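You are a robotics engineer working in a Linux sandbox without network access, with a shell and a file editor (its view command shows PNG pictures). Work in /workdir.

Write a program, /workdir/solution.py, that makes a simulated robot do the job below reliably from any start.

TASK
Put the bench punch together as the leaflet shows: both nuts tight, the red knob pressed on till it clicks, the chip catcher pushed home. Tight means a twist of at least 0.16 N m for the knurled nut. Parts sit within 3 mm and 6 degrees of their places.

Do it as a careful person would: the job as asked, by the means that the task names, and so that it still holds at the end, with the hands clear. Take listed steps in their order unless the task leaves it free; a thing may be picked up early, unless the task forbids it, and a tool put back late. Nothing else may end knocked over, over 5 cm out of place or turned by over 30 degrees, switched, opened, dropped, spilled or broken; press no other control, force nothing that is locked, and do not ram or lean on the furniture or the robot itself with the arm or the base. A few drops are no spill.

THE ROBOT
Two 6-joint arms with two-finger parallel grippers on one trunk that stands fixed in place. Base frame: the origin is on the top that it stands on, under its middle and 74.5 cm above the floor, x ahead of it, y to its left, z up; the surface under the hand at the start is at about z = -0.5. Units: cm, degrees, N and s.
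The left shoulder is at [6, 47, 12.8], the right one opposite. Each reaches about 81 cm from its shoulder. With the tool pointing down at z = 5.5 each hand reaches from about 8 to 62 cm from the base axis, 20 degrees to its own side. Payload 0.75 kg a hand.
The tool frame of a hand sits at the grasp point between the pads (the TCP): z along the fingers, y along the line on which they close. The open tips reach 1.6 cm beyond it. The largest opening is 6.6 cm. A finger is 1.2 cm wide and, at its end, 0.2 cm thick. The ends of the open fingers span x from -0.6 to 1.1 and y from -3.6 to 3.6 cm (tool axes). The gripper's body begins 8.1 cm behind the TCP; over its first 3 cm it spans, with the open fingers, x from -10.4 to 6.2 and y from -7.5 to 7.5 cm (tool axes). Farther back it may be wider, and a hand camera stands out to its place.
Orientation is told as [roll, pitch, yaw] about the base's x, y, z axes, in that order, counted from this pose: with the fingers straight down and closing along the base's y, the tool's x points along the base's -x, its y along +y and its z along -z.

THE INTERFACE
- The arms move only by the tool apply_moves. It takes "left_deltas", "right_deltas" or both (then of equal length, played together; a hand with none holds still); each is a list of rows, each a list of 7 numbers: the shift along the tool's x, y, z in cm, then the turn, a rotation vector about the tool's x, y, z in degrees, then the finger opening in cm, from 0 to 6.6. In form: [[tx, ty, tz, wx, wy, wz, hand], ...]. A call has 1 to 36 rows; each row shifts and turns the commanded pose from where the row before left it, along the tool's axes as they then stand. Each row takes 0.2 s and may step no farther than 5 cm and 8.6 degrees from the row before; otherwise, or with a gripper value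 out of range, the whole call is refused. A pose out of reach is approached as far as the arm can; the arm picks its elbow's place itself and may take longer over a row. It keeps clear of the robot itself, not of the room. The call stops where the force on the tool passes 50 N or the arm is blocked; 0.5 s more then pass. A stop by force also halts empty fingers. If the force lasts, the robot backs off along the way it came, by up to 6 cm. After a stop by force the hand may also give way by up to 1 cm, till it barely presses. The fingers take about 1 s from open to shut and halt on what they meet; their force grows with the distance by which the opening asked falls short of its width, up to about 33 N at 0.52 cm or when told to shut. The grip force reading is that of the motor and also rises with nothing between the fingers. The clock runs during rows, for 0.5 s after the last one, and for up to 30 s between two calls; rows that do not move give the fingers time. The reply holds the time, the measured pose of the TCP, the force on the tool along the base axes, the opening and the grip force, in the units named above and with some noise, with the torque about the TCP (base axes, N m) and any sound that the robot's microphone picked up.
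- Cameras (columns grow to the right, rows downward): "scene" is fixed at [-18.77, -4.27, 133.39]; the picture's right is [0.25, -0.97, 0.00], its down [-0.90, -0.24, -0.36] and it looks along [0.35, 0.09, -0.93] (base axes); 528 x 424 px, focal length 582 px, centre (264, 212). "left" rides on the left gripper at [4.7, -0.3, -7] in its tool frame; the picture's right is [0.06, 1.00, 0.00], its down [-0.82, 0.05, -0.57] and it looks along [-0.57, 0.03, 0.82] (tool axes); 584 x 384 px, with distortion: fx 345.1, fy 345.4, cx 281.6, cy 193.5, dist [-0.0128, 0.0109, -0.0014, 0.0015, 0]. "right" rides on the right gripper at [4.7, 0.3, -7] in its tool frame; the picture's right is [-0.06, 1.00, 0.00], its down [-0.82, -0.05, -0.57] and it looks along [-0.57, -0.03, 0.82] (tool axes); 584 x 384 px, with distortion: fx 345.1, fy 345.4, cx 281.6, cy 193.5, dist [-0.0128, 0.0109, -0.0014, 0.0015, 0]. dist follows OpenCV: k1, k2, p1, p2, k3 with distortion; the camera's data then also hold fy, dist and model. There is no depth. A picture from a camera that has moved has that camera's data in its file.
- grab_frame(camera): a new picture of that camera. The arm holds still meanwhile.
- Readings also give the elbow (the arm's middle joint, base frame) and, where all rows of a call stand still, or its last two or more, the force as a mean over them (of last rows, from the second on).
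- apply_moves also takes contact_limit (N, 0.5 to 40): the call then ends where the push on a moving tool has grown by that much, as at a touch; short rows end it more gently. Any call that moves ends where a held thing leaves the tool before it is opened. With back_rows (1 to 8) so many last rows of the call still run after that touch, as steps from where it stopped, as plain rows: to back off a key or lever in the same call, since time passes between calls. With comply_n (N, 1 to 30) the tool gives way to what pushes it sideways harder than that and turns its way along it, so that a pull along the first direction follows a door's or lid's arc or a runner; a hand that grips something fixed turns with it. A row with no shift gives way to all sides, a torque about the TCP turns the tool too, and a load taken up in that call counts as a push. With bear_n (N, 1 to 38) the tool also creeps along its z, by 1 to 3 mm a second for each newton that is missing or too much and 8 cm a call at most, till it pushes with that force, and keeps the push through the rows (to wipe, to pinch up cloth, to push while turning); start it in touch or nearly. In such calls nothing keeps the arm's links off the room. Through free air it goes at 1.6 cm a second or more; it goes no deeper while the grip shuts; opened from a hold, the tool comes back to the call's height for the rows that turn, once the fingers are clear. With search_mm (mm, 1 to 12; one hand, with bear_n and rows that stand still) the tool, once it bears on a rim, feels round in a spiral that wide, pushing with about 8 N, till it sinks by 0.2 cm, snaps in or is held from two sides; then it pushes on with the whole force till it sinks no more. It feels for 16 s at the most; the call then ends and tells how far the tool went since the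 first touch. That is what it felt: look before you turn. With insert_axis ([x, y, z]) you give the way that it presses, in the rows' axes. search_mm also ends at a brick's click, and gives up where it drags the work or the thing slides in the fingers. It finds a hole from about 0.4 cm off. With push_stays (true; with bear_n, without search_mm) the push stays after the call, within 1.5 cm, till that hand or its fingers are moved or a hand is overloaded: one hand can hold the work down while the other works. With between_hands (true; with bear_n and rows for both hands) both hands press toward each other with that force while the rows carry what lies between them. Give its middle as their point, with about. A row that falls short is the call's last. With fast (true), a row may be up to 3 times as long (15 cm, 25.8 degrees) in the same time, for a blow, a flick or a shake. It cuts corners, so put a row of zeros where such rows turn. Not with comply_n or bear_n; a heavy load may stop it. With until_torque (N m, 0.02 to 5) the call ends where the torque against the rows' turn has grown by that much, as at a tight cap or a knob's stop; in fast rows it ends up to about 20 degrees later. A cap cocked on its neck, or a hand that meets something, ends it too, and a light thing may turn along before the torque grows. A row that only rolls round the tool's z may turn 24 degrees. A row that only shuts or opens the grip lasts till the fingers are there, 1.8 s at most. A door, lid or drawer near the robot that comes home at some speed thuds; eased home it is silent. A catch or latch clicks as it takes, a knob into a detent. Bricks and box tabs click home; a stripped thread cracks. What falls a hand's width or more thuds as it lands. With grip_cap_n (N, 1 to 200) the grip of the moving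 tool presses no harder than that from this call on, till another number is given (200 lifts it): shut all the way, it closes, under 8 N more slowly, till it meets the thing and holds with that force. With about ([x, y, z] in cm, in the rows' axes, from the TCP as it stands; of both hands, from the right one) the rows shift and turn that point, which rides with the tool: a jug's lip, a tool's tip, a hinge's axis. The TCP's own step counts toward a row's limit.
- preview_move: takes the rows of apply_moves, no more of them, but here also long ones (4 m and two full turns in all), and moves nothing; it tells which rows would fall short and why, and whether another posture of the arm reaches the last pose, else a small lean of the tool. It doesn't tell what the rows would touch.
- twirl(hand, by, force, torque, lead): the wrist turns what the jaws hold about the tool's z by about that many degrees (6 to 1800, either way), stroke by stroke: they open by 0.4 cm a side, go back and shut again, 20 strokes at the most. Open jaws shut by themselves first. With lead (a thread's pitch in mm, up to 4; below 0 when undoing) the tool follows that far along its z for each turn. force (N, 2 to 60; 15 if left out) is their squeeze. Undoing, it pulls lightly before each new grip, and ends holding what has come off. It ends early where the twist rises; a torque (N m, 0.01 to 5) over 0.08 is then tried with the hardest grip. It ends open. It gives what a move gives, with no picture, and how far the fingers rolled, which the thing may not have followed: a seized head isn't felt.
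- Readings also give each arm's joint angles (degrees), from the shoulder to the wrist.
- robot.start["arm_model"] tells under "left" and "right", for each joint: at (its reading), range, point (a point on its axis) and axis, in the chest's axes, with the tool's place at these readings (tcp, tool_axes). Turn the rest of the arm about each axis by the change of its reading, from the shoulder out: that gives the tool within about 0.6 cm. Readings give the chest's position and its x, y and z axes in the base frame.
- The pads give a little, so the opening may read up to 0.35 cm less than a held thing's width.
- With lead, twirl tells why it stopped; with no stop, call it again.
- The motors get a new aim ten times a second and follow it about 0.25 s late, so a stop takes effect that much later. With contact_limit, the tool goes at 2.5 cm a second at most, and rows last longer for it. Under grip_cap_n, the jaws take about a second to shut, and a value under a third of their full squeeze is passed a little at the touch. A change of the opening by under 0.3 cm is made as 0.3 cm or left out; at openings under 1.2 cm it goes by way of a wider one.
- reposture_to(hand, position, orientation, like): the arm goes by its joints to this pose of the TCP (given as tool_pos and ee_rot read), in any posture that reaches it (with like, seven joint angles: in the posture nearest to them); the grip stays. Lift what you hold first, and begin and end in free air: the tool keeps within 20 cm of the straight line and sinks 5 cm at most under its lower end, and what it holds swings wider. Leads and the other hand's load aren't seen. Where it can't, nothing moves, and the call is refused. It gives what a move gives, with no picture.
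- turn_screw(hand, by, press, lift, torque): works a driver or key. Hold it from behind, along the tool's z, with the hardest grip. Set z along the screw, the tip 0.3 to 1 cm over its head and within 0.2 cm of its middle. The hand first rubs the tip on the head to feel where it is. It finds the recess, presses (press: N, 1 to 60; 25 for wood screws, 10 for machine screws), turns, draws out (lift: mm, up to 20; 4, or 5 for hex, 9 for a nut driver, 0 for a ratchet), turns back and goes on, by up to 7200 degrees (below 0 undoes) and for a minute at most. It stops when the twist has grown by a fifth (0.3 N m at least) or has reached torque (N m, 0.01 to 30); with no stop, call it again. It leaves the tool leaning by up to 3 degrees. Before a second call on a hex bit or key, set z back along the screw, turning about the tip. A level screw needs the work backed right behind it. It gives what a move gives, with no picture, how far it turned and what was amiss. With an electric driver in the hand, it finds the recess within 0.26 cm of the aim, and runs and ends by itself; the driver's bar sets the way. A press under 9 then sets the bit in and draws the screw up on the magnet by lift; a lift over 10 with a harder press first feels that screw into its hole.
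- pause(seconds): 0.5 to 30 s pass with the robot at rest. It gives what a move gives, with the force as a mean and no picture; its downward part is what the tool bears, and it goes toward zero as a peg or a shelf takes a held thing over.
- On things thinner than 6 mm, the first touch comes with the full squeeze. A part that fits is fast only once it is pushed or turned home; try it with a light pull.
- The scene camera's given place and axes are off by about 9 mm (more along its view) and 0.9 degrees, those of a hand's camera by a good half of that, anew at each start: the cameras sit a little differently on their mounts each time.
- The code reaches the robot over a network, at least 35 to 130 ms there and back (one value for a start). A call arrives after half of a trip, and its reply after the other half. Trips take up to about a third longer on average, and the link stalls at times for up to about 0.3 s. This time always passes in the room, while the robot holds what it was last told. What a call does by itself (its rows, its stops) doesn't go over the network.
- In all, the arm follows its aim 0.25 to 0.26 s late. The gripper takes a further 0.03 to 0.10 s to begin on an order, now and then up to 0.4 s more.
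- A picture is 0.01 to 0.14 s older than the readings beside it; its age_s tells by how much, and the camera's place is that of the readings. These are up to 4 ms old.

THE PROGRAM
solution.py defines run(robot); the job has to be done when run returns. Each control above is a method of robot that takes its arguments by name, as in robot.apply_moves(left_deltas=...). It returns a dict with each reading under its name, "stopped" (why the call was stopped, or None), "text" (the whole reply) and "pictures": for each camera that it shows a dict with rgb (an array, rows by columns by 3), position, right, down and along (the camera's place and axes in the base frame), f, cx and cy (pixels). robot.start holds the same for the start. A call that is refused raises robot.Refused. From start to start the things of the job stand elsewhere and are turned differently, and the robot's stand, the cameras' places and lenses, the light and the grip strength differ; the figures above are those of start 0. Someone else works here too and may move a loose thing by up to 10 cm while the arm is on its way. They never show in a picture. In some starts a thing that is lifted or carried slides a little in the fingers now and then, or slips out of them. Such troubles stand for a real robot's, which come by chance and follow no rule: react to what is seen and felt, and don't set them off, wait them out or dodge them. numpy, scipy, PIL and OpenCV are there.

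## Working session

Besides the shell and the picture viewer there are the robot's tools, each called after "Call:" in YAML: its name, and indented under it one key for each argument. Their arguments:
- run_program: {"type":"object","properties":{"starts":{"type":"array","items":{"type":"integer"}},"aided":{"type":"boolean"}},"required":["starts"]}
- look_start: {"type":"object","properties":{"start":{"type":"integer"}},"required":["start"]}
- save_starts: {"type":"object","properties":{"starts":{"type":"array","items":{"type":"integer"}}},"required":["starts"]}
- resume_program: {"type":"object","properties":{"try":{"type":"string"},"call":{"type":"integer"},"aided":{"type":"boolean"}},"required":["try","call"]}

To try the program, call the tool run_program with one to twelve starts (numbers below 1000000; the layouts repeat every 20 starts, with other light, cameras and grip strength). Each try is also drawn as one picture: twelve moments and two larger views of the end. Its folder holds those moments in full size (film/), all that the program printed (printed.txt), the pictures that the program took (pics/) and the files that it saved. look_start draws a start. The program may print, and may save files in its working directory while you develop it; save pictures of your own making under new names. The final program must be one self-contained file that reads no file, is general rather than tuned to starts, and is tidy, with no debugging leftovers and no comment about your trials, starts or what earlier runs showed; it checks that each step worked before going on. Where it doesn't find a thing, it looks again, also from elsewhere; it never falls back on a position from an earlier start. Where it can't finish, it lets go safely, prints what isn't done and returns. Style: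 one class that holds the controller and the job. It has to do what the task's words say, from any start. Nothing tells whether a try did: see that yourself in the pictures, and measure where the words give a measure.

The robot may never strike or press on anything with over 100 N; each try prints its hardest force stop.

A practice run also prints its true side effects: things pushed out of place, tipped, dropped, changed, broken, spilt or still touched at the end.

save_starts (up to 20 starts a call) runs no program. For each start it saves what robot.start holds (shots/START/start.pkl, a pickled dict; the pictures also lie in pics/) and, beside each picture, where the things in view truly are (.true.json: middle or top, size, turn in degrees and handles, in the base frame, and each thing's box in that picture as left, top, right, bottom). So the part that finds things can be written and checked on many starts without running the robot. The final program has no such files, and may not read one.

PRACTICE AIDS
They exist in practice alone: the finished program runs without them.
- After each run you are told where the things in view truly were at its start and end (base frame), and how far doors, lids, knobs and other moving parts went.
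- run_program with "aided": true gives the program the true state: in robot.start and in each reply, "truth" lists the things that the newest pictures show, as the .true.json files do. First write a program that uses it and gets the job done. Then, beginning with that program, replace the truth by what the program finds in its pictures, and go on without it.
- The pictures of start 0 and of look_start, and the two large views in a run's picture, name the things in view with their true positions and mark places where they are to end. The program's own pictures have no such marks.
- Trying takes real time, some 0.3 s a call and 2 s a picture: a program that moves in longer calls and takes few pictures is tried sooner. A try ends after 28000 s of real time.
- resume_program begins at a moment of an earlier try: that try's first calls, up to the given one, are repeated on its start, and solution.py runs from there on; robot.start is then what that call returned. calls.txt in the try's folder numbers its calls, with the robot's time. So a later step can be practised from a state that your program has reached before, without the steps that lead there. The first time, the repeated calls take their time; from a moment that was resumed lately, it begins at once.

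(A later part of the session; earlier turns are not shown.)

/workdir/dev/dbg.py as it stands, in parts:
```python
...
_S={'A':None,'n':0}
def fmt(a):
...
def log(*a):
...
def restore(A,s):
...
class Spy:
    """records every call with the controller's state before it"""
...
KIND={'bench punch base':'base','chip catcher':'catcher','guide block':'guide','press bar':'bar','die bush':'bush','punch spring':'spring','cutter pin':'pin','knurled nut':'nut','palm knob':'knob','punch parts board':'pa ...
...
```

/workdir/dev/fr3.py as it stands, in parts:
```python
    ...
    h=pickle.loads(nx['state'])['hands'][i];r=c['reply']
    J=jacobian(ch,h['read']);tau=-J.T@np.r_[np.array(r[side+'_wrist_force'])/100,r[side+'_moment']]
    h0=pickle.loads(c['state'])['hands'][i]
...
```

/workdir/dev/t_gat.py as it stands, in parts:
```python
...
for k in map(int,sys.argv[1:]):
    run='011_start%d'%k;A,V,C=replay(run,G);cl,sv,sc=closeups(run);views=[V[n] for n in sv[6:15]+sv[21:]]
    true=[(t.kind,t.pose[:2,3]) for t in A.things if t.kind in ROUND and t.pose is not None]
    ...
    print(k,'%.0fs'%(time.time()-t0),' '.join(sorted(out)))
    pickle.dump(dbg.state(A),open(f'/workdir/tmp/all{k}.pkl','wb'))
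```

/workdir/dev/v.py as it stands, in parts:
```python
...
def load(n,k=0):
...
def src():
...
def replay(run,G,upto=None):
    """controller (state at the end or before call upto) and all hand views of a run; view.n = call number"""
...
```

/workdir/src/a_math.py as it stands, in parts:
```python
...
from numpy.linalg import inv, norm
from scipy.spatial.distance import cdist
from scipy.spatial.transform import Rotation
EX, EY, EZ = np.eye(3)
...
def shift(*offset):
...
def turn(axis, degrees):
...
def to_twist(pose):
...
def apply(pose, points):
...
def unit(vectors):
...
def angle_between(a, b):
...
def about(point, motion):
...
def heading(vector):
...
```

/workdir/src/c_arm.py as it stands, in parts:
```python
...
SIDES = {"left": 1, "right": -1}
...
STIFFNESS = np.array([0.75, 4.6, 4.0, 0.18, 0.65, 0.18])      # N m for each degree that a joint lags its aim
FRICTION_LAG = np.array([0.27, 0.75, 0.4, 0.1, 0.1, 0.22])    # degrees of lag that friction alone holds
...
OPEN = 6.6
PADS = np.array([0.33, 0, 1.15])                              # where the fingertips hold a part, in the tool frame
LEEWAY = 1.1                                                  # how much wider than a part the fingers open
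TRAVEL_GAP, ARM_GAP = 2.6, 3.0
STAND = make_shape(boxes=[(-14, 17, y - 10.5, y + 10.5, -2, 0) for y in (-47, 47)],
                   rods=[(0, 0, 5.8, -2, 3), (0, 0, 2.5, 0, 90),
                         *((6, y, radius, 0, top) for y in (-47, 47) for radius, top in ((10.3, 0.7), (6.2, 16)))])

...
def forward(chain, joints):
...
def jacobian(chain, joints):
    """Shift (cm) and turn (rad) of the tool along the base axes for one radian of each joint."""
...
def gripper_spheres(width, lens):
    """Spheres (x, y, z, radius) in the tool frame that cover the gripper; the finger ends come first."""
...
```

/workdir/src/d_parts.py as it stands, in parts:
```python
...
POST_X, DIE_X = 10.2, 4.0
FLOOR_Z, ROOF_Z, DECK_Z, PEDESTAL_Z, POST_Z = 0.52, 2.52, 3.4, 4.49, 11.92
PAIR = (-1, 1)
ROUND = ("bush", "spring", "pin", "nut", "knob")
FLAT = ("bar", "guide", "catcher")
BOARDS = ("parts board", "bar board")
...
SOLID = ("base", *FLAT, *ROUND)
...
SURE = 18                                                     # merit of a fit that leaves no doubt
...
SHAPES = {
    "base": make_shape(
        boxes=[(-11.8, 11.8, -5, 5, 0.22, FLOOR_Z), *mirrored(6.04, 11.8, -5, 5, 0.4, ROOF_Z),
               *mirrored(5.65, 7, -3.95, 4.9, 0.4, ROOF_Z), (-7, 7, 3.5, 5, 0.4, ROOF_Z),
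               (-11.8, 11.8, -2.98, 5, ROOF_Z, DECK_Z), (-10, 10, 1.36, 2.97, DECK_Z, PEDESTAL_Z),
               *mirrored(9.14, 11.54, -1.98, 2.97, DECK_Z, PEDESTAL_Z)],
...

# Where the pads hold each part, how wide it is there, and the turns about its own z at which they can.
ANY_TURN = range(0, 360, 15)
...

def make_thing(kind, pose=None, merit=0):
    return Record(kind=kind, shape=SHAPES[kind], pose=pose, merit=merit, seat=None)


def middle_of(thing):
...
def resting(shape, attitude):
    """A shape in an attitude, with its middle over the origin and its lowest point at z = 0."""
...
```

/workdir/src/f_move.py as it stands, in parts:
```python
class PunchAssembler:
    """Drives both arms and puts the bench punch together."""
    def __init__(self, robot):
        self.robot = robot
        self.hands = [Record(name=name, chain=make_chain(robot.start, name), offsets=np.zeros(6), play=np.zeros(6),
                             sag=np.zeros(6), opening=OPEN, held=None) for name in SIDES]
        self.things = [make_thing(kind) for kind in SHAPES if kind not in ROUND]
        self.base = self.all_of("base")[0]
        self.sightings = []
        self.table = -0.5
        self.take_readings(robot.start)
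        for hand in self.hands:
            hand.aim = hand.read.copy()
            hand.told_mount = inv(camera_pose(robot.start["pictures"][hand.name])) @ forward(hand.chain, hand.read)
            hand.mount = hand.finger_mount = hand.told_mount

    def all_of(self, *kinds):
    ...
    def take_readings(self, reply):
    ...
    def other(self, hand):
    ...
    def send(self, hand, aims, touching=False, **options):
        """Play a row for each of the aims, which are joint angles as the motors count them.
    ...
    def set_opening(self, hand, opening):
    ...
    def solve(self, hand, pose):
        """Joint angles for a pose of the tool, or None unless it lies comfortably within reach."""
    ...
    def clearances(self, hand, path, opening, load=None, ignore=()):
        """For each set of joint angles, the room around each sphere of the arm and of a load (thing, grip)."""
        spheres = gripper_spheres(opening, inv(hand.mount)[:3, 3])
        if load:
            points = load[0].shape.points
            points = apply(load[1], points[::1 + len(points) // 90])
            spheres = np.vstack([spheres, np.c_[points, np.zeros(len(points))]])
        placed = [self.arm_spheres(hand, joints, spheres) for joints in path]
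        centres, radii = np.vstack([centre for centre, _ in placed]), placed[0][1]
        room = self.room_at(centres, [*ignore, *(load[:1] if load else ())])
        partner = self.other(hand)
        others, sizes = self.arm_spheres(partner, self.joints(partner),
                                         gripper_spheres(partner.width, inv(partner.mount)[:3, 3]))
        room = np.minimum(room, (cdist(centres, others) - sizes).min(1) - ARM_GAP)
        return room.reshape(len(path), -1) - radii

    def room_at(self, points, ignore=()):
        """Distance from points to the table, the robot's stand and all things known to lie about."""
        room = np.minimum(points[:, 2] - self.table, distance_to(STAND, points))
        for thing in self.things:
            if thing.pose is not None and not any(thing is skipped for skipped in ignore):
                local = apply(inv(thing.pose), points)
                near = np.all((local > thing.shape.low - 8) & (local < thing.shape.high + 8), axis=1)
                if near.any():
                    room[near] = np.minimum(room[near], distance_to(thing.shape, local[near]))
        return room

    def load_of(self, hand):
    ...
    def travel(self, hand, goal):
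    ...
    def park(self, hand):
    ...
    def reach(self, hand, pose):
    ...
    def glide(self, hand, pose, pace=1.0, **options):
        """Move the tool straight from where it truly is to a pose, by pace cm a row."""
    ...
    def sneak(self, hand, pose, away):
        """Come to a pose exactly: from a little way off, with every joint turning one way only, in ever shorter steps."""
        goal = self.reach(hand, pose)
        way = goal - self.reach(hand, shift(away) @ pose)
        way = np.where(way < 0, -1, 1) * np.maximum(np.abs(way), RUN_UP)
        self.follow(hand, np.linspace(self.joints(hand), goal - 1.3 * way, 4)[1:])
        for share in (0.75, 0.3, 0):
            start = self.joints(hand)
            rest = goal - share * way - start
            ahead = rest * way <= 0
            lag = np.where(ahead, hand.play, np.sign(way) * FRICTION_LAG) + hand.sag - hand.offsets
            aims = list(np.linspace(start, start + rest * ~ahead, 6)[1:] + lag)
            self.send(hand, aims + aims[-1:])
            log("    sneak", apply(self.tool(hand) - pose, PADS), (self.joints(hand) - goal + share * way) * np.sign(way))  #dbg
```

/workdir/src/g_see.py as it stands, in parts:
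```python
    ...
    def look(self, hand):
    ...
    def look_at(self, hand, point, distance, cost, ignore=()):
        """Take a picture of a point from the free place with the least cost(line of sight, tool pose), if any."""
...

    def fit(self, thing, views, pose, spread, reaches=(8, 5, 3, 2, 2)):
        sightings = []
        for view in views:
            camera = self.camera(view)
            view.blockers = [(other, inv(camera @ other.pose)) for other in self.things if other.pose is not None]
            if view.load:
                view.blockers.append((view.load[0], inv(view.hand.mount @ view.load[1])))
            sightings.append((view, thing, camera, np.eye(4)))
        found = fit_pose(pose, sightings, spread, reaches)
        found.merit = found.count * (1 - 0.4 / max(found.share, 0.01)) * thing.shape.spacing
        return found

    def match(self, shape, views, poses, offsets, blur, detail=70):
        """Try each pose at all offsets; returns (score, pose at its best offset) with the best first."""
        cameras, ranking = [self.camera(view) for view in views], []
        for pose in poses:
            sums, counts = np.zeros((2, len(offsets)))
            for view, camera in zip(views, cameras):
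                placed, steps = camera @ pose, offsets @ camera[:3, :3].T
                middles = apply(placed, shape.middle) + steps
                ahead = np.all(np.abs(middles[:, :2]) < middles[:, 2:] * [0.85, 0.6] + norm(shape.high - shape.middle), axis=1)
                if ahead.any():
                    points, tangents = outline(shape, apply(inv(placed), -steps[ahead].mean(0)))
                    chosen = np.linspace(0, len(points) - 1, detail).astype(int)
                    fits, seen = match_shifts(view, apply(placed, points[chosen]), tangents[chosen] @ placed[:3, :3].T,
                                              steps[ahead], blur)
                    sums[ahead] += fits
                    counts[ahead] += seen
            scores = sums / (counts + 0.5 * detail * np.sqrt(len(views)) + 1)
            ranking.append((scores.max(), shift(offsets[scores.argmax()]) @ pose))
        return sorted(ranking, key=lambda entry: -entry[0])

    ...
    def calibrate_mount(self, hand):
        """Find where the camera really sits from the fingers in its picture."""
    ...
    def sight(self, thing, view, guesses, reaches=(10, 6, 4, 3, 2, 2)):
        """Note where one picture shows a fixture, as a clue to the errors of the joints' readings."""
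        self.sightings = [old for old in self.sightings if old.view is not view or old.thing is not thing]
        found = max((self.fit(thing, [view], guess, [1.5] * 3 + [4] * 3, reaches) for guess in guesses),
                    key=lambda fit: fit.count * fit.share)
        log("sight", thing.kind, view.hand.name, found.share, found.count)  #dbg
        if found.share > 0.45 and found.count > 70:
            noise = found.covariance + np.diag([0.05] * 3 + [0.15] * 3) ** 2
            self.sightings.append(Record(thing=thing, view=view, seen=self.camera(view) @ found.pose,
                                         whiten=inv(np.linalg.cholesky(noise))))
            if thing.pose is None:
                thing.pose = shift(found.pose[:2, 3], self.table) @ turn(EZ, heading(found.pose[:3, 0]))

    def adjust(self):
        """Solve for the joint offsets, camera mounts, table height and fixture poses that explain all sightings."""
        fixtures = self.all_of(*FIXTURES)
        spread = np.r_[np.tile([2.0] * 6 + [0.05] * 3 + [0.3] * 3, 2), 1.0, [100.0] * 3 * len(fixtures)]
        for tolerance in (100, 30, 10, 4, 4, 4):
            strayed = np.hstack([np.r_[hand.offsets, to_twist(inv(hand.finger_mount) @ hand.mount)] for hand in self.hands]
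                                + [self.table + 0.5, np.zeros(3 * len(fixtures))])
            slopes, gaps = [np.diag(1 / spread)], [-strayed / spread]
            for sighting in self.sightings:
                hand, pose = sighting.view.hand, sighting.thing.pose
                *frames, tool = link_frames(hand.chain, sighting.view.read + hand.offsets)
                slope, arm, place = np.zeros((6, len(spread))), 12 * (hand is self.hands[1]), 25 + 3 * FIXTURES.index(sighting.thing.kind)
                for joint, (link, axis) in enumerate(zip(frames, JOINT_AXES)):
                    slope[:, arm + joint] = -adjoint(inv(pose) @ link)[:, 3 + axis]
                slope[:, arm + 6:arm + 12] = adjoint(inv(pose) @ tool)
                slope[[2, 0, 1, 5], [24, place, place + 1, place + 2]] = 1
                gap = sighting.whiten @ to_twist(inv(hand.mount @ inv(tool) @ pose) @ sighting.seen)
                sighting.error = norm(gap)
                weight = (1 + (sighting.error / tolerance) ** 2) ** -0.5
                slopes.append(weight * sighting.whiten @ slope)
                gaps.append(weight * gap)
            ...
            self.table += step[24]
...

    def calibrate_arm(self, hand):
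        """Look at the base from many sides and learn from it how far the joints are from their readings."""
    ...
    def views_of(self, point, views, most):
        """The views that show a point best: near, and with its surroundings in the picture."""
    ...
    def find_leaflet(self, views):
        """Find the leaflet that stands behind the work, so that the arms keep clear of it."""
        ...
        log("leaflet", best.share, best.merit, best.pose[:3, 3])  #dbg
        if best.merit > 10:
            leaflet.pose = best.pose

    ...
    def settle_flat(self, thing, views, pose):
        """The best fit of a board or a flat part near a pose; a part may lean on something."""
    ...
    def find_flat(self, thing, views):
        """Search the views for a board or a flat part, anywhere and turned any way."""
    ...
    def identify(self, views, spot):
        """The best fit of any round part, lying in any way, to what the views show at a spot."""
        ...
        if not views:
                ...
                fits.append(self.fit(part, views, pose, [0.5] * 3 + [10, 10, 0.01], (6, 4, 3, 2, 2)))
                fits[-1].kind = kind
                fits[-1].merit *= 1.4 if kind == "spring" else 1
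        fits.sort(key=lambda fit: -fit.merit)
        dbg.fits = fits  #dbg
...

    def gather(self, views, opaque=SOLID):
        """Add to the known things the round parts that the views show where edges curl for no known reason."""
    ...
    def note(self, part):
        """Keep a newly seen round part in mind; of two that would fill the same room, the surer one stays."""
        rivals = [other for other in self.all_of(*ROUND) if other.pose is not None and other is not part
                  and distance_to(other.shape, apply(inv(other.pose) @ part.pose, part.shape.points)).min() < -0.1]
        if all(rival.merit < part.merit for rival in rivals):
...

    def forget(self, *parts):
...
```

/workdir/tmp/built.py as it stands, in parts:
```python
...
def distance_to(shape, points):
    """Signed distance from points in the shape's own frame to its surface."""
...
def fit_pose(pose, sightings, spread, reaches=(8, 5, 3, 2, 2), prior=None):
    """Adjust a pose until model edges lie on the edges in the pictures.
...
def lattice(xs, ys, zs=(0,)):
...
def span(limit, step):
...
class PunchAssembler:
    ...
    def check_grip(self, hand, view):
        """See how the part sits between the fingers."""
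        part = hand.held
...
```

```bash
cd /workdir && python3 - <<'E'
s=open('src/d_parts.py').read()
old=s[s.index("# Where the pads hold"):s.index("def make_thing")]
new='''# Where the pads can hold each part, how wide it is there, and at which turns about its own z.
# Only the first hold serves to fit the part; the others serve to lay it down more handily.
HOLDS = {
    "bush": [((0, 0, 1.32), 2.18, [0])],
    "guide": [((0, 0, 0.7), 3.58, [0])],
    "spring": [((0, 0, 1.3), 1.64, [0])],
    "pin": [((0, 0, 4.15), 1.69, [0])],
    "bar": [((0, 0, 0.6), 3.98, [0])],
    "nut": [((0, 0, 0.85), 2.64, [0])],
    "knob": [((0, 0, 1.6), 4.36, [0])],
    "catcher": [((0, -3.6, 0.95), 2.36, [90, 270]), ((0, 4.33, 1.0), 0.2, [0, 180]),
                *(((s * 5.31, 0.8, 1.0), 0.2, [90, 270]) for s in PAIR)],
}

# The turns that leave a part looking the same.
SPINS = [turn(EZ, angle) for angle in range(0, 360, 15)]
SYMMETRIES = {**dict.fromkeys(ROUND, SPINS), "guide": SPINS[::12], "bar": SPINS[::12], "catcher": SPINS[:1],
              "spring": SPINS + [about(1.2 * EZ, turn(EY, 180)) @ spin for spin in SPINS]}

# The leaflet's steps: part, its place on the base, and where, seen from that place, it starts to fit.
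STEPS = [Record(kind=kind, seat=shift(place), entry=entry) for kind, place, entry in (
    *(("bush", (s * DIE_X, 0, 2.6), 0.8 * EZ) for s in PAIR),
    ("guide", (0, 0, PEDESTAL_Z), (POST_Z - PEDESTAL_Z) * EZ),
    *(("spring", (s * DIE_X, 0, 5.9), 0.45 * EZ) for s in PAIR),
    *(("pin", (s * DIE_X, 0, 4.7), 1.6 * EZ) for s in PAIR),
    ("bar", (0, 0, 9.4), (POST_Z - 9.4) * EZ),
    *(("nut", (s * POST_X, 0, 10.5), (POST_Z - 10.5) * EZ) for s in PAIR),
    ("knob", (0, 0, 10.5), 0.96 * EZ),
    ("catcher", (0, -1.0, FLOOR_Z), -7.0 * EY))]


'''
s=s.replace(old,new).replace("merit=merit, seat=None)","merit=merit, step=None, seat=None)")
open('src/d_parts.py','w').write(s)

s=open('src/c_arm.py').read()
s=s.replace("((10.3, 0.7), (6.2, 16))","((10.3, 0.7), (9, 8), (6.2, 16))")
s=s.replace("TRAVEL_GAP, ARM_GAP = 2.6, 3.0\n","TRAVEL_GAP, ARM_GAP = 2.6, 3.0\nLIFT = 4.0 * EZ                                               # frees any part from its holder\nREGRIP = 2.5                                                  # what setting a part down costs in a plan\n")
open('src/c_arm.py','w').write(s)

s=open('src/f_move.py').read()
s=s.replace("sag=np.zeros(6), opening=OPEN, held=None)","sag=np.zeros(6), opening=OPEN, held=None, tried=[])")
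s=s.replace("room = self.room_at(centres, [*ignore, *(load[:1] if load else ())])","room = np.minimum(centres[:, 2] - self.table, self.room_at(centres, ignore))")
s=s.replace('''"""Distance from points to the table, the robot's stand and all things known to lie about."""
        room = np.minimum(points[:, 2] - self.table, distance_to(STAND, points))''','''"""Distance from points to the robot's stand and all things known to lie about."""
        room = distance_to(STAND, points)''')
old=s[s.index("        for share in (0.75, 0.3, 0):"):]
new='''        for stage, share in enumerate((0.75, 0.3, 0, 0)):
            start = self.joints(hand)
            rest = goal - share * way - start
            if stage == 3 and (self.tool(hand) - pose)[:3, 3] @ unit(away) < 0.13:
                break
            ahead = rest * way <= 0
            lag = np.where(ahead, hand.play, np.sign(way) * FRICTION_LAG) + hand.sag - hand.offsets
            aims = list(np.linspace(start, start + rest * ~ahead, 6)[1:] + lag)
            self.send(hand, aims + aims[-1:], touching=stage == 3)
        log("    sneak", stage, apply(self.tool(hand) - pose, PADS), (self.joints(hand) - goal) * np.sign(way))  #dbg
'''
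s=s.replace(old,new)
open('src/f_move.py','w').write(s)

s=open('src/g_see.py').read()
old=s[s.index("    def fit(self"):s.index("    def match(self")]
new='''    def fit(self, thing, views, pose, spread, reaches=(8, 5, 3, 2, 2), pivot=None):
        """Fit a thing to the views; spread counts along the axes of the pivot, or else along the thing's own."""
        pivot, sightings = pose if pivot is None else pivot, []
        for view in views:
            camera = self.camera(view)
            view.blockers = [(other, inv(camera @ other.pose)) for other in self.things if other.pose is not None]
            if view.load:
                view.blockers.append((view.load[0], inv(view.hand.mount @ view.load[1])))
            sightings.append((view, thing, camera, inv(pivot) @ pose))
        found = fit_pose(pivot, sightings, spread, reaches)
        found.kind, found.pose = thing.kind, found.pose @ inv(pivot) @ pose
        found.merit = found.count * (1 - 0.4 / max(found.share, 0.01)) * thing.shape.spacing * (1 + 0.4 * (thing.kind == "spring"))
        return found

'''
s=s.replace(old,new).replace('''                fits[-1].kind = kind
                fits[-1].merit *= 1.4 if kind == "spring" else 1
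''','')
s=s.replace('''                  and distance_to(other.shape, apply(inv(other.pose) @ part.pose, part.shape.points)).min() < -0.1]''','''                  and distance_to(other.shape, apply(inv(other.pose) @ part.pose, core)).min() < 0]''')
s=s.replace('''the surer one stays."""
''','''the surer one stays."""
        core = 0.8 * part.shape.points + 0.2 * part.shape.middle
''')
s+='''
    def survey(self, hand, places, facing=0):
        """Pictures from above of the places (x, y), if need be with the camera facing a given way along x."""
        self.park(self.other(hand))
        hand.opening = OPEN
        return [view for x, y in places for view in self.look_at(
            hand, np.array([x, y, self.table]), 29, lambda sight, _: 6 * abs(sight[2] + 0.9) - 4 * facing * sight[0])]

    def learn_bench(self):
        """Calibrate both arms and find out where everything lies."""
        views = []
        for hand in self.hands:
            self.calibrate_mount(hand)
        for hand in self.hands:
            self.park(self.other(hand))
            self.find_leaflet(self.calibrate_arm(hand))
            views += self.survey(hand, SURVEY * [1, SIDES[hand.name]])
        for view in views:
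            self.sight(self.base, view, [self.base.pose])
        self.adjust()
        for kind in ("parts board", "bar", "catcher", "bar board", "guide"):
            self.find_flat(self.all_of(kind)[0], views)
        for reaches in ((10, 6, 4, 3, 2, 2), (4, 3, 2)):
            for board in self.lying(*BOARDS):
                board.pose = self.on_table(board.pose)
                for view in views:
                    self.sight(board, view, [board.pose], reaches)
            self.adjust()
        for part in self.lying(*FLAT):
            part.pose = self.fit(part, self.views_of(part.pose[:3, 3], views, 5), part.pose, [0.5] * 3 + [3] * 3).pose
        log("bench", self.hands[0].offsets, self.hands[1].offsets, self.table, self.base.pose[:2, 3], heading(self.base.pose[:, 0]))  #dbg
        self.sightings = []
        self.gather(views)

    def lying(self, *kinds):
        """The things of these kinds that lie loose at a known place."""
        return [thing for thing in self.all_of(*kinds) if thing.pose is not None and thing.step is None]

    def on_table(self, pose):
        return shift(pose[:2, 3], self.table) @ turn(EZ, heading(pose[:3, 0]))

    def nearer_hand(self, point):
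        return min(self.hands, key=lambda hand: norm(hand.chain.shoulder - point) + 0.5 * norm(self.tool(hand)[:3, 3] - point))

    def close_view(self, hand, part, views):
        """One more picture of a part from near by, from a side that the views do not show yet."""
        sights = [inv(self.camera(view))[:3, 2] for view in views]
        self.park(self.other(hand))
        hand.opening = OPEN
        return self.look_at(hand, middle_of(part), 24 if part.kind in FLAT else 15, lambda sight, _: (
            3 * abs(sight[2] + 0.75) + 5 * sum(max(0, sight @ other - 0.7) for other in sights)), [part])

    def inspect(self, part):
        """Look at a loose part until it is plain what it is and how it lies; False if it is not there."""
        spot, pose, kind, views, found = middle_of(part), part.pose, part.kind, [], None
        for count in range(1, 5):
            views += self.close_view(self.nearer_hand(spot), part, views)
            if count > 1:
                part.pose = None
                if kind in FLAT:
                    turned = [pose @ about(1.135 * EY, turn(EZ, 180))] * (kind == "catcher")
                    found = max((self.settle_flat(part, views, guess) for guess in [pose] + turned), key=lambda fit: fit.merit)
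                else:
                    found = self.identify(views, spot)
                part.pose = pose
                if found and (found.merit > 11 or found.merit < count):
                    break
        log("inspect", kind, len(views), *((found.kind, found.share, found.merit, "tilt", angle_between(found.pose[:3, 2], EZ), found.pose[:3, 3], (found.pose - pose)[:3, 3]) if found else ()))  #dbg
        if not found or found.merit < 7:
            self.lose(part, spot)
            return False
        part.kind, part.shape, part.pose, part.merit = found.kind, SHAPES[found.kind], found.pose, SURE + 2 * found.merit
        if kind in ROUND:
            self.note(part)
        return part.kind == kind

    def lose(self, part, spot):
        self.last_seen[part.kind], part.pose, part.step = spot, None, None
        if part.kind in ROUND:
            self.forget(part)

    def search(self, kind):
        """Look for a missing part: among the doubtful things, around where it was last seen, then everywhere."""
        for part in self.lying(*ROUND):
            if kind in ROUND and part.merit <= SURE and not self.lying(kind):
                self.inspect(part)
        for facing in (0, 1, -1):
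            if self.lying(kind):
                return
            if facing:
                views = [view for hand in self.hands for view in self.survey(hand, WIDE_SURVEY * [1, SIDES[hand.name]], facing)]
            elif kind in self.last_seen:
                spot = self.last_seen.pop(kind)
                views = self.survey(self.nearer_hand(spot), spot[:2] + [(0, 0), (-7, -7), (-7, 7), (7, 7), (7, -7)])
            else:
                continue
            if kind in FLAT:
                self.find_flat(self.all_of(kind)[0], views)
            for opaque in (SOLID, ROUND):
                if kind in ROUND and not self.lying(kind):
                    self.gather(views, opaque)
                    for part in self.lying(*ROUND):
                        if part.merit <= SURE and not self.lying(kind):
                            self.inspect(part)
        if not self.lying(kind):
            raise LookupError("no %s was found" % kind)

    def track_base(self, views, reach=1.5):
        """Follow the base, which slides easily; returns its pose as these views show it."""
        base, steps = self.base, span(reach, 0.08 + reach / 40)
        poses = [base.pose @ turn(EZ, yaw) for yaw in span(4 * reach, 1.5 + reach / 6)]
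        guesses = [pose for _, pose in self.match(base.shape, views, poses, lattice(steps, steps), 3, 400)[:2]]
        stayed, *moved = [self.fit(base, views, guess, [0.15, 0.15, 0.06, 0.3, 0.3, 0.5]) for guess in [base.pose] + guesses]
        found = max(moved + [stayed], key=lambda fit: fit.merit + (3 + 0.15 * abs(fit.merit)) * (fit is stayed))
        log("  base", found.share, found.count, found is stayed, to_twist(inv(base.pose) @ found.pose))  #dbg
        if found.share < 0.4:
            raise RuntimeError("the base is not where it was")
        base.pose = self.on_table(found.pose)
        for thing in self.things:
            if thing.step is not None:
                thing.pose = base.pose @ thing.seat
        return found.pose
'''
s=s.replace('''thing.pose = shift(found.pose[:2, 3], self.table) @ turn(EZ, heading(found.pose[:3, 0]))''','thing.pose = self.on_table(found.pose)')
s=s.replace('''        if best.merit > 10:
            leaflet.pose = best.pose''','''        if best.merit > max(10, leaflet.merit):
            leaflet.pose, leaflet.merit = best.pose, best.merit''')
s=s.replace('''        log("sight", thing.kind, view.hand.name, found.share, found.count)  #dbg\n''','')
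s=s.replace("if old.view is not view or","if old.read is not view.read or").replace("Record(thing=thing, view=view, seen","Record(thing=thing, hand=view.hand, read=view.read, seen").replace("sighting.view.hand","sighting.hand").replace("sighting.view.read","sighting.read")
open('src/g_see.py','w').write(s)
s=open('src/f_move.py').read()
s=s.replace("        self.sightings = []\n","        self.sightings, self.last_seen = [], {}\n")
open('src/f_move.py','w').write(s)
s=open('src/d_parts.py').read()
s=s.replace('''

def make_thing''','''
# The places (x, y) that the left hand's camera looks at to see its half of the bench.
SURVEY = np.array([(15, 14), (28, 14), (41, 14), (41, 27), (28, 27), (15, 27), (20, 38), (30, 40), (41, 40)])
WIDE_SURVEY = np.array([(11, 30), (11, 10), (25, 5), (38, 5), (36, 20), (24, 22), (26, 37), (28, 52), (42, 48), (48, 35), (48, 20)])


def make_thing''',1)
open('src/d_parts.py','w').write(s)
E
cat > src/h_hand.py <<'E'

    # ------------------------------------------------------------------------ planning grips

    def grips_for(self, part):
        """The ways in which either hand can hold a part, each with what it costs to fit the part so."""
        pitches = {*span(140 if part.kind in ROUND else 40, 10), *span(7.5 * (part.kind == "nut"), 2.5)}
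        for hand, (point, width, spins), pitch in itertools.product(self.hands, HOLDS[part.kind], sorted(pitches)):
            twirls = part.kind == "nut" and abs(pitch) <= 10
            spheres = gripper_spheres(width + LEEWAY, inv(hand.mount)[:3, 3])
            fits = point == HOLDS[part.kind][0][0] and (twirls or part.kind != "nut")
            for spin in spins:
                pose = shift(PADS * [not twirls, 1, 1]) @ turn(EY, 180 + pitch) @ turn(EZ, spin) @ inv(shift(point))
                if (distance_to(part.shape, apply(inv(pose), spheres[:, :3])) - spheres[:, 3]).min() > 0.2:
                    yield Record(hand=hand, pose=pose, width=width, fitting=twirls * (pitch / 2) ** 2 if fits else np.inf)

    def posture_cost(self, hand, tool):
        joints = self.solve(hand, tool) if tool[2, 2] < -0.5 else None
        if joints is None:
            return np.inf
        return (0.1 + (angle_between(tool[:3, 2], -EZ) / 40) ** 2 + 3 * tool[2, 1] ** 2 + 0.3 * (joints[5] / 170) ** 2
                + sum(np.abs(joints - old).max() < 12 for old in hand.tried))

    def hold_cost(self, part, grip, tool, away):
        """How cramped it is to hold a part with the tool at a pose and to shift it by away; infinite if impossible."""
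        hand = grip.hand
        path = [self.solve(hand, pose) for pose in (tool, tool @ shift(0, 0, -1.5), tool @ shift(0, 0, -3),
                                                    shift(away / 2) @ tool, shift(away) @ tool)]
        if any(joints is None for joints in path):
            return np.inf
        room = np.minimum(self.clearances(hand, path, grip.width + LEEWAY, ignore=[part]).min(0),
                          self.clearances(hand, path[:1], grip.width, ignore=[part])[0])
        wanted = 0.4 + 0.07 * (1.5 - gripper_spheres(grip.width, inv(hand.mount)[:3, 3])[:, 2])
        margin = min((room[:len(wanted)] / wanted).min(), room[len(wanted):].min() / 2, 1)
        stretch = max(0, 50 - min(joints[2] for joints in path)) / 20
        return np.inf if margin < 0 else 4 * (1 - margin) ** 2 + stretch ** 2 + (grip.width < 1)

    def free_places(self, part):
        """Poses on bare spots of the table where a part can be set down, to be taken anew or by the other hand."""
        grid = lattice(np.arange(9, 44, 2), span(34, 2), [self.table])
        attitudes = [turn(EZ, yaw) @ turn(EY, 90 * (part.kind in ROUND)) for yaw in range(0, 360, 30)]
        for attitude in attitudes + [np.eye(4)] * (part.kind != "pin"):
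            rest = resting(part.shape, attitude)
            points = apply(rest, part.shape.points[::len(part.shape.points) // 24])
            room = self.room_at((grid[:, None] + points).reshape(-1, 3), [part]).reshape(len(grid), -1).min(1)
            for y in (-22, -6, 6, 22):
                worth = np.minimum(room, 5) - 0.3 * norm(grid[:, :2] - [15, y], axis=1) - 100 * (room < 1.6)
                yield shift(grid[worth.argmax()]) @ rest

    def plan(self, part, step):
        """The first move of the easiest series that takes a part to its step's place or, with no step, to a bare spot.

        Poses of the part and grips are the nodes of a graph. Its links are first priced by posture alone, and are
        checked for room only when they lie on the best way.
        """
        grips, links = list(self.grips_for(part)), {}
        poses = [part.pose, *self.free_places(part)] + ([self.base.pose @ step.seat] if step else [])
        for (i, pose), (j, grip) in itertools.product(enumerate(poses), enumerate(grips, len(poses))):
            final = bool(step) and pose is poses[-1]
            extra, away = (grip.fitting, step.entry + 1.8 * EZ) if final else (REGRIP / 2, LIFT)
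            options = [Record(cost=extra + self.posture_cost(grip.hand, tool), tool=tool, grip=grip, away=away, final=final,
                              checked=False) for tool in pose @ SYMMETRIES[part.kind] @ inv(grip.pose) if tool[2, 2] < -0.5]
            if options:
                links[i, j] = sorted(options, key=lambda option: option.cost)
        costs = np.full((len(poses) + len(grips),) * 2, np.inf)
        for link, options in links.items():
            costs[link] = options[0].cost
        while True:
            totals, before = dijkstra(costs, directed=False, indices=0, return_predecessors=True)
            nodes = [len(poses) - 1 if step else 1 + totals[1:len(poses)].argmin()]
            if np.isinf(totals[nodes[0]]):
                return None
            while nodes[0]:
                nodes.insert(0, before[nodes[0]])
            way = [(min(pair), max(pair)) for pair in zip(nodes, nodes[1:])]
            link = next((link for link in way[-1:] + way if not links[link][0].checked), None)
            if link is None:
                take, put = links[way[0]][0], links[way[1]][0]
                log("plan", part.kind, totals[nodes[-1]] - REGRIP / 2, *["%s%d:%.1f" % (links[l][0].grip.hand.name[0], angle_between(links[l][0].tool[:3, 2], -EZ), links[l][0].cost) for l in way], put.tool[:2, 3])  #dbg
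                return Record(cost=totals[nodes[-1]], grip=take.grip, tool=take.tool, goal=put.tool @ put.grip.pose, final=put.final)
            option = links[link][0]
            option.cost, option.checked = option.cost + self.hold_cost(part, option.grip, option.tool, option.away), True
            links[link].sort(key=lambda option: option.cost)
            costs[link] = links[link][0].cost

    # ------------------------------------------------------------------------ handling

    def pick(self, part, move):
        hand, tool = move.grip.hand, move.tool
        self.park(self.other(hand))
        hand.tried.append(self.reach(hand, tool))
        hand.girth, hand.opening = move.grip.width, move.grip.width + LEEWAY
        self.travel(hand, self.reach(hand, tool @ shift(0, 0, -3)))
        found = self.fit(part, [self.look(hand)], part.pose, [0.2, 0.2, 0.02, 0.2, 0.2, 1 if part.kind in FLAT else 0.1],
                         (10, 6, 4, 2, 2), tool @ shift(PADS))
        log("  before grip", found.share, found.count, to_twist(inv(tool) @ found.pose @ inv(part.pose) @ tool))  #dbg
        if found.share < 0.3:
            raise RuntimeError("the %s is no longer where it was seen" % part.kind)
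        self.sneak(hand, found.pose @ inv(part.pose) @ tool, -1.5 * tool[:3, 2])
        self.set_opening(hand, 0)
        log("  gripped", part.kind, hand.width, hand.girth)  #dbg
        hand.held, hand.grip, part.pose = part, inv(self.tool(hand)) @ found.pose @ inv(part.pose) @ tool @ move.grip.pose, None
        if not self.has_hold(hand):
            self.let_go(hand)
            raise RuntimeError("the fingers missed the %s" % part.kind)
        self.glide(hand, shift(LIFT) @ self.tool(hand), 0.4)
        self.check_grip(hand, self.look(hand))

    def has_hold(self, hand):
        return -0.5 < hand.width - hand.girth < 0.2

    def check_grip(self, hand, view):
        """See how the part sits between the fingers."""
        part, tool = hand.held, inv(self.camera(view)) @ hand.mount
        if not self.has_hold(hand):
            raise RuntimeError("the %s has slipped" % part.kind)
        poses = [tool @ about(PADS, turn(EY, pitch)) @ hand.grip for pitch in span(24, 4)]
        offsets = lattice(span(0.8, 0.08), span(0.16, 0.08), span(0.4, 0.1)) @ tool[:3, :3].T
        guesses = [tool @ hand.grip] + [pose for _, pose in self.match(part.shape, [view], poses, offsets, 3, 150)[:2]]
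        stayed, *slid = [self.fit(part, [view], guess, [0.2, 0.1, 0.1, 1.5, 5, 1], (10, 6, 4, 2, 2), tool @ shift(PADS))
                         for guess in guesses]
        found = max(slid + [stayed], key=lambda fit: fit.count * fit.share * (1.2 if fit is stayed else 1))
        log("  in hand", part.kind, found.share, found.count, found is stayed, to_twist(inv(tool @ shift(PADS)) @ found.pose @ inv(hand.grip) @ shift(PADS)))  #dbg
        if found.share > 0.3:
            hand.grip = inv(tool) @ found.pose

    def let_go(self, hand):
        part, hand.held = hand.held, None
        part.pose = self.tool(hand) @ hand.grip
        self.set_opening(hand, hand.girth + LEEWAY)
        self.glide(hand, self.tool(hand) @ shift(0, 0, -3), 0.5)

    def carry(self, hand, pose):
        self.travel(hand, self.reach(hand, pose @ inv(hand.grip)))

    def put_down(self, hand, pose):
        self.carry(hand, shift(0, 0, 2.5) @ pose)
        self.check_grip(hand, self.look(hand))
        self.glide(hand, shift(0, 0, 0.6) @ pose @ inv(hand.grip), 0.4)
        self.glide(hand, shift(0, 0, -0.15) @ pose @ inv(hand.grip), 0.1, touching=True)
        self.let_go(hand)

    def set_aside(self, part):
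        move = self.inspect(part) and self.plan(part, None)
        if move:
            self.pick(part, move)
            self.put_down(move.grip.hand, move.goal)
        return bool(move)

    def fetch(self, step):
        """Get a part into a hand that can fit it, setting it down and taking it anew if need be: (hand, its seat)."""
        part = None
        for _ in range(10):
            if part is None:
                self.search(step.kind)
                part = min(self.lying(step.kind), key=lambda loose: (
                    norm(middle_of(loose) - self.base.pose[:3, 3]) / 10 - loose.pose[2, 2] + 5 * (loose.merit <= SURE)))
            if not self.inspect(part):
                part = None
                continue
            move = self.plan(part, step)
            if move is None:
                neighbours = [other for other in self.lying(*ROUND, *FLAT) if other is not part]
                neighbours.sort(key=lambda other: distance_to(other.shape, apply(inv(other.pose), [middle_of(part)]))[0])
                if not any(self.set_aside(other) for other in neighbours[:2]):
                    break
                continue
            self.pick(part, move)
            if move.final:
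                return move.grip.hand, inv(self.base.pose) @ move.goal
            self.put_down(move.grip.hand, move.goal)
        raise RuntimeError("no way was found to hold the %s" % step.kind)
E
cat > src/i_job.py <<'E'

    # ------------------------------------------------------------------------ fitting parts

    def gauge(self, hand, seat):
        """Look at the held part and the base together; returns the part's place as this arm finds it here."""
        view = self.look(hand)
        self.check_grip(hand, view)
        view.load = self.load_of(hand)
        return self.track_base([view]) @ seat

    def gaps(self, hand, place):
        """Where the spots that have to fit are, seen from where they belong."""
        spots = np.outer(PAIR, EX) * POST_X * (hand.held.kind in ("guide", "bar"))
        return apply(inv(place) @ self.tool(hand) @ hand.grip, spots) - spots

    def lower(self, hand, place, height, pace=0.08):
        """Take the held part straight down to a height over its place, or until something stops it."""
        drop = self.gaps(hand, place)[:, 2].mean() - height
        self.glide(hand, shift(-drop * place[:3, 2]) @ self.tool(hand), pace, touching=True)

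    def mate(self, hand, seat, entry, depth):
        """Offer the held part up to its hole or post, a little differently each time, until it sinks in by depth."""
        kind = hand.held.kind
        self.carry(hand, self.base.pose @ seat @ shift(0, 0, entry + (3.6 if kind == "pin" else 1.8)))
        place = self.gauge(hand, seat)
        if kind == "pin":
            self.sneak(hand, place @ shift(0, 0, entry + 2.3) @ inv(hand.grip), 0.6 * EZ)
            self.lower(hand, place, entry + 1.2)
        for attempt in range(12):
            aside = turn(EZ, 137 * attempt)[:3, 0] * 0.03 * np.sqrt(attempt)
            self.sneak(hand, place @ shift(aside + (entry + 0.4) * EZ) @ inv(hand.grip), (0.6 if kind == "pin" else 1.0) * EZ)
            log("  hover", attempt, self.gaps(hand, place) - entry * EZ)  #dbg
            self.lower(hand, place, entry - depth - 0.45)
            log("  down", self.gaps(hand, place) - entry * EZ)  #dbg
            if attempt % 2 and kind in ROUND and self.gaps(hand, place)[0, 2] > entry - depth:
                self.send(hand, [hand.aim] * 3, True, bear_n=5, search_mm=3, insert_axis=(-self.tool(hand)[2, :3]).tolist())
            place = self.gauge(hand, seat)
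            log("  seen", self.gaps(hand, place) - entry * EZ, dbg.truth(self, kind))  #dbg
            if self.gaps(hand, place)[:, 2].max() < entry - depth:
                return place
            self.glide(hand, shift(0, 0, 0.9) @ self.tool(hand), 0.3)
        raise RuntimeError("the %s would not go in" % kind)

    def insert(self, hand, seat, entry):
        """Start a part in its hole or on its posts and slide it down."""
        place = self.mate(hand, seat, entry, min(0.55, entry / 2))
        for _ in range(14):
            height = self.gaps(hand, place)[:, 2].mean()
            if height > 0.2:
                self.glide(hand, place @ shift(0, 0, max(height - 1.4, -0.1)) @ inv(hand.grip), 0.2, touching=True)
                log("  slide", self.gaps(hand, place))  #dbg
            if height < 1.3:
                break

    def set_spring(self, hand, seat, entry):
        self.carry(hand, self.base.pose @ seat @ shift(0, 0, entry + 1.8))
        place = self.gauge(hand, seat)
        for _ in range(3):
            self.sneak(hand, place @ shift(0, 0, entry + 0.35) @ inv(hand.grip), EZ)
            if norm(self.gaps(hand, place)[0, :2]) < 0.07:
                break
        self.lower(hand, place, -0.15)
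        log("  down", self.gaps(hand, place)[0])  #dbg

    def screw_on(self, hand, seat, entry):
        place = self.mate(hand, seat, entry, -0.3)
        for _ in range(4):
            self.take_readings(self.robot.twirl(hand=hand.name, by=360 if _ == 0 else 1800, lead=1.25, torque=0.3))
            self.look(hand)  #dbg
            log("  twirled", self.gaps(hand, place)[0], hand.aim - hand.read, hand.width, dbg.truth(self, "nut"))  #dbg
            if self.reply["stopped"]:
                break
        hand.aim = hand.read + hand.sag

    def bear(self, hand, force):
        """Push with the fingertips by a force (N, base axes), by aiming the soft joints beyond where they are."""
        joints = self.joints(hand)
        wrench = np.r_[force, np.cross(self.tool(hand)[:3, :3] @ PADS, force)] / 100
        lag = wrench @ jacobian(hand.chain, joints) / STIFFNESS
        aim = hand.read + hand.sag + lag + np.clip(lag, -FRICTION_LAG, FRICTION_LAG)
        self.send(hand, [*np.linspace(hand.aim, aim, 6)[1:], aim], touching=True)
        log("  bear", force, np.array(self.reply[hand.name + "_wrist_force"]), (self.tool(hand) - forward(hand.chain, joints))[:3, 3])  #dbg
        return self.reply["text"]

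    def press_on(self, hand, seat, entry):
        self.mate(hand, seat, entry, 0.35)
        clicked = any("snap" in self.bear(hand, -force * EZ) for force in (12, 22, 30, 36))
        self.bear(hand, 0 * EZ)

    def slide_in(self, hand, seat, entry):
        self.carry(hand, self.base.pose @ seat @ shift(0, -entry - 1.5, 1.8))
        place = self.gauge(hand, seat)
        self.sneak(hand, place @ shift(0, -entry - 0.7, 0.4) @ inv(hand.grip), EZ)
        self.lower(hand, place, -0.1)
        for y in (-6, -5, -3, -1, 0, 0.7, 1.4):
            self.glide(hand, place @ shift(0, y, 0) @ inv(hand.grip), 0.2, touching=True)
            place = self.gauge(hand, seat)
            log("  slid", y, self.gaps(hand, place)[0], np.array(self.reply[hand.name + "_wrist_force"]), dbg.truth(self, "catcher"))  #dbg

    # ------------------------------------------------------------------------ the job

    def confirm(self, hand, part, seat):
        """Look whether a part that was let go sits at its place."""
        part.pose, views = self.base.pose @ seat, []
        for _ in range(3):
            views += self.close_view(hand, part, views)
            place = self.track_base(views) @ seat
            found = self.fit(part, views, place, [0.2] * 3 + [5, 5, 2 if part.kind in FLAT else 0.01])
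            off = norm(apply(found.pose - place, part.shape.middle))
            log("confirm", part.kind, found.share, found.count, off, to_twist(inv(place) @ found.pose), dbg.truth(self, part.kind))  #dbg
            if len(views) > 1 and found.share > 0.45 and off < 0.3 and angle_between(found.pose[:3, 2], place[:3, 2]) < 6:
                return True
        return False

    def do_step(self, number):
        step = STEPS[number]
        hand, seat = self.fetch(step)
        part = hand.held
        ways = {"spring": self.set_spring, "nut": self.screw_on, "knob": self.press_on, "catcher": self.slide_in}
        ways.get(step.kind, self.insert)(hand, seat, norm(step.entry))
        self.let_go(hand)
        if not self.confirm(hand, part, seat):
            raise RuntimeError("the %s does not sit right" % step.kind)
        part.step, part.seat = number, seat
        log("DONE", number, step.kind)  #dbg

    def recover(self):
        """Get the hands empty and clear, and make sure of the base."""
        for hand in self.hands:
            part = hand.held
            if part and hand.width < hand.girth / 3:
                hand.held = None
                self.lose(part, self.tool(hand)[:3, 3])
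            if self.clearances(hand, [self.joints(hand)], hand.width, self.load_of(hand)).min() < 1:
                self.glide(hand, shift(LIFT) @ self.tool(hand), 0.4)
            if hand.held:
                grip = Record(hand=hand, width=hand.girth)
                tools = [tool for pose in self.free_places(part) for tool in pose @ SYMMETRIES[part.kind] @ inv(hand.grip)]
                tools = sorted(tools, key=lambda tool: self.posture_cost(hand, tool))[:60]
                self.put_down(hand, min(tools, key=lambda tool: self.hold_cost(part, grip, tool, LIFT)) @ hand.grip)
        hand = self.nearer_hand(self.base.pose[:3, 3])
        self.track_base(self.survey(hand, [self.base.pose[:2, 3]]), 12)

    def open_steps(self):
        return [number for number in range(len(STEPS)) if all(thing.step != number for thing in self.things)]

    def work(self):
        failures = [0] * len(STEPS)
        while self.open_steps() and max(failures) < 4:
            number = self.open_steps()[0]
            try:
                if failures[number]:
                    self.recover()
                self.do_step(number)
            except (RuntimeError, self.robot.Refused) as trouble:
                log("TROUBLE", number, trouble)  #dbg
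                failures[number] += 1

    def assemble(self):
        self.learn_bench()
        self.work()
        for hand in self.hands:
            self.park(hand)
E
sed -i 's/^from scipy.spatial.distance import cdist/from scipy.sparse.csgraph import dijkstra\nfrom scipy.spatial.distance import cdist/' src/a_math.py
cat >> dev/dbg.py <<'E'
def truth(A,kind):
    L=getattr(A.robot,'last',None) or [];b=[t for t in L if KIND[t['name']]=='base']
    if not b: return ''
    a=np.radians(b[0]['yaw']);R=np.array([[np.cos(a),np.sin(a),0],[-np.sin(a),np.cos(a),0],[0,0,1]]);o=np.r_[b[0]['centre'][:2],b[0]['foot_top_z'][0]]
    R=A.base.pose[:3,:3].T
    P=[(R@(t['centre']-o),t['tilt']) for t in L if KIND[t['name']]==kind]
    return 'TRUE '+' '.join(fmt(p)+'t%d'%t for p,t in P if abs(p[0])<14 and abs(p[1])<12)+' base '+fmt(o-A.base.pose[:3,3])
E
cat > dev/x_full.py <<'E'
import traceback
def run(robot):
    robot=dbg.Spy(robot);A=PunchAssembler(robot);dbg._S['A']=A
    try: A.assemble()
    except Exception: log(traceback.format_exc());print('EXC')
E
cat > dev/t_plan.py <<'E'
from v import *
import dbg,time
G=src();globals().update(G)
for k in map(int,sys.argv[1:]):
    A,V,C=replay('011_start%d'%k,G);dbg.restore(A,pickle.load(open(f'/workdir/tmp/all{k}.pkl','rb')))
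    for t in A.all_of(*ROUND):
        t.step=None
        if t.kind=='knob' and t.merit<27: A.forget(t)
    for h in A.hands: h.read=np.array([12*SIDES[h.name],-22,105,0,90,0.]);h.tried=[]
    print('start',k)
    for n,step in enumerate(STEPS):
        L=A.lying(step.kind)
        if not L: continue
        part=min(L,key=lambda t:-t.pose[2,2]);m=A.plan(part,step)
        if m is None: print('   NONE',step.kind,part.pose[:3,3],angle_between(part.pose[:3,2],EZ))
        part.step=n;part.pose=A.base.pose@step.seat
E
cd dev;export OPENBLAS_NUM_THREADS=1; (python3 t_plan.py 20 21 22  > /tmp/o1.txt 2>&1 & python3 t_plan.py 29 30 31 > /tmp/o2.txt 2>&1; wait); cat /tmp/o1.txt /tmp/o2.txt | sed 's/^   0     0//'
```

```text
start 20
    3 plan bush 3.33 r10:1.4 r9:3.2 [35.36 4.31]
    4 plan bush 2.30 r4:1.4 r0:2.2 [27.39 5.44]
    5 plan guide 0.52 l2:1.4 l0:0.4 [31.71 4.96]
    7 plan spring 0.62 r10:1.4 r9:0.5 [35.44 4.94]
    9 plan spring 0.29 r4:1.4 r9:0.2 [27.42 5.23]
   10 plan pin 1.69 r9:1.4 r9:1.5 [35.22 4.33]
   12 plan pin 0.92 r10:1.4 r9:0.8 [27.42 5.23]
   12 plan bar 0.28 l1:1.4 l0:0.1 [31.71 4.96]
   14 plan nut 1.98 l1:2.2 l0:1.0 [41.57 4.61]
   16 plan nut 3.82 l30:1.9 l20:1.7 l0:1.4 l0:0.1 [15.00 21.30]
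   17 plan knob 0.20 l1:1.4 l0:0.1 [31.54 4.68]
   NONE catcher [27.282 45.938  0.345] 0.9374017055274296
start 21
   20 plan bush 3.27 r3:2.6 r0:2.0 [22.80 3.59]
   21 plan guide 1.73 l29:2.6 l0:0.3 [26.20 0.89]
   23 plan spring 0.20 r0:1.4 r0:0.1 [22.72 3.63]
   25 plan spring 1.51 r33:2.1 r30:0.7 [29.09 -1.40]
   27 plan pin 0.63 r0:1.4 r0:0.5 [22.72 3.63]
   28 plan pin 0.63 r0:1.4 r0:0.5 [29.43 -0.88]
   28 plan bar 0.26 l1:1.4 l0:0.1 [26.20 0.89]
   30 plan nut 0.70 r1:1.4 r0:0.6 [17.47 6.78]
   31 plan nut 0.20 r1:1.4 r0:0.1 [34.39 -4.62]
   33 plan knob 0.20 l1:1.4 l0:0.1 [26.08 0.78]
   34 plan catcher 3.75 l9:1.4 l9:1.6 r19:1.7 r19:0.4 [10.35 -7.53]
start 22
   35 plan bush 2.80 r0:1.4 r0:2.7 [27.18 6.31]
   39 plan bush 10.19 r9:1.4 r9:1.4 l49:2.9 l40:2.4 r0:1.4 r0:2.0 [13.00 -21.40]
   39 plan guide 0.56 l8:1.5 l0:0.3 [28.53 2.18]
   41 plan spring 0.33 r10:1.4 r9:0.2 [27.54 6.51]
   43 plan spring 0.20 r1:1.4 r0:0.1 [29.57 -1.10]
   45 plan pin 0.97 r10:1.4 r9:0.8 [27.54 6.51]
   46 plan pin 0.63 r0:1.4 r0:0.5 [29.57 -1.10]
   NONE bar [32.837 34.83   1.424] 20.55491145028247
   50 plan nut 3.37 r7:1.4 r19:1.8 l0:1.4 l0:0.1 [14.98 -6.08]
   51 plan nut 1.45 r44:2.6 r0:0.1 [30.87 -7.40]
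   52 plan knob 0.20 l1:1.4 l0:0.1 [28.61 2.22]
   53 plan catcher 1.04 l19:1.8 l19:0.5 [23.90 1.39]
start 29
    2 plan bush 2.07 r0:1.4 r0:2.0 [36.98 -1.10]
    4 plan bush 2.06 r1:1.4 r0:2.0 [28.98 -1.04]
    5 plan guide 1.11 l10:1.5 l9:0.9 [32.45 -1.40]
    7 plan spring 0.29 r1:1.4 r0:0.2 [37.14 -1.15]
   NONE spring [ 18.726 -23.246  -0.666] 79.18496323562911
   12 plan pin 0.88 r0:1.4 r0:0.8 [36.74 -1.20]
   NONE pin [ 39.651 -11.257   3.582] 179.0192129612229
   15 plan bar 0.47 l10:1.5 l9:0.3 [33.10 -1.40]
   17 plan nut 25.93 r10:1.4 r9:25.8 [43.03 -1.62]
   18 plan knob 0.32 l9:1.4 l9:0.2 [33.04 -1.51]
   NONE catcher [23.909 26.972 -0.28 ] 0.8864485919291847
start 30
   21 plan bush 2.06 r0:1.4 r0:2.0 [28.21 -2.88]
   NONE bush [ 29.786 -15.628   1.428] 179.42949087447388
   24 plan guide 5.29 l23:4.7 l19:1.9 [31.92 -4.19]
   27 plan spring 0.20 r1:1.4 r0:0.1 [28.29 -2.91]
   29 plan spring 3.15 r39:2.6 r49:1.8 [35.70 -5.88]
   30 plan pin 0.63 r0:1.4 r0:0.5 [28.29 -2.91]
   32 plan pin 0.63 r0:1.4 r0:0.5 [36.03 -4.95]
   32 plan bar 0.80 l20:1.7 l19:0.4 [31.92 -4.19]
   34 plan nut 0.20 r0:1.4 r0:0.1 [22.13 -1.62]
   35 plan nut 3.43 r37:4.4 r0:0.3 [41.86 -6.81]
   37 plan knob 0.57 l10:1.4 l9:0.4 [32.06 -4.32]
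   38 plan catcher 3.57 l1:1.5 l0:1.4 r19:1.6 r19:0.4 [11.00 8.09]
start 31
   40 plan bush 2.14 r1:1.4 r0:2.0 [29.49 4.15]
   42 plan bush 2.06 r3:1.4 r0:2.0 [21.49 3.83]
   42 plan guide 0.50 l1:1.4 l0:0.4 [25.83 3.67]
   44 plan spring 0.36 r10:1.4 r9:0.2 [29.56 3.93]
   47 plan spring 2.00 r8:2.6 r29:0.7 [21.44 3.21]
   49 plan pin 0.92 r9:1.4 r9:0.8 [29.56 3.93]
   50 plan pin 0.63 r0:1.4 r0:0.5 [21.58 3.82]
   51 plan bar 0.27 l1:1.4 l0:0.1 [25.83 3.67]
   52 plan nut 2.91 r0:1.4 r0:1.4 l0:1.4 l0:0.1 [15.00 -8.00]
   54 plan nut 1.37 r43:2.5 r0:0.1 [15.31 3.24]
   55 plan knob 0.20 l0:1.4 l0:0.1 [25.60 3.34]
   NONE catcher [15.606 30.391 -0.094] 0.7528960278372273
```

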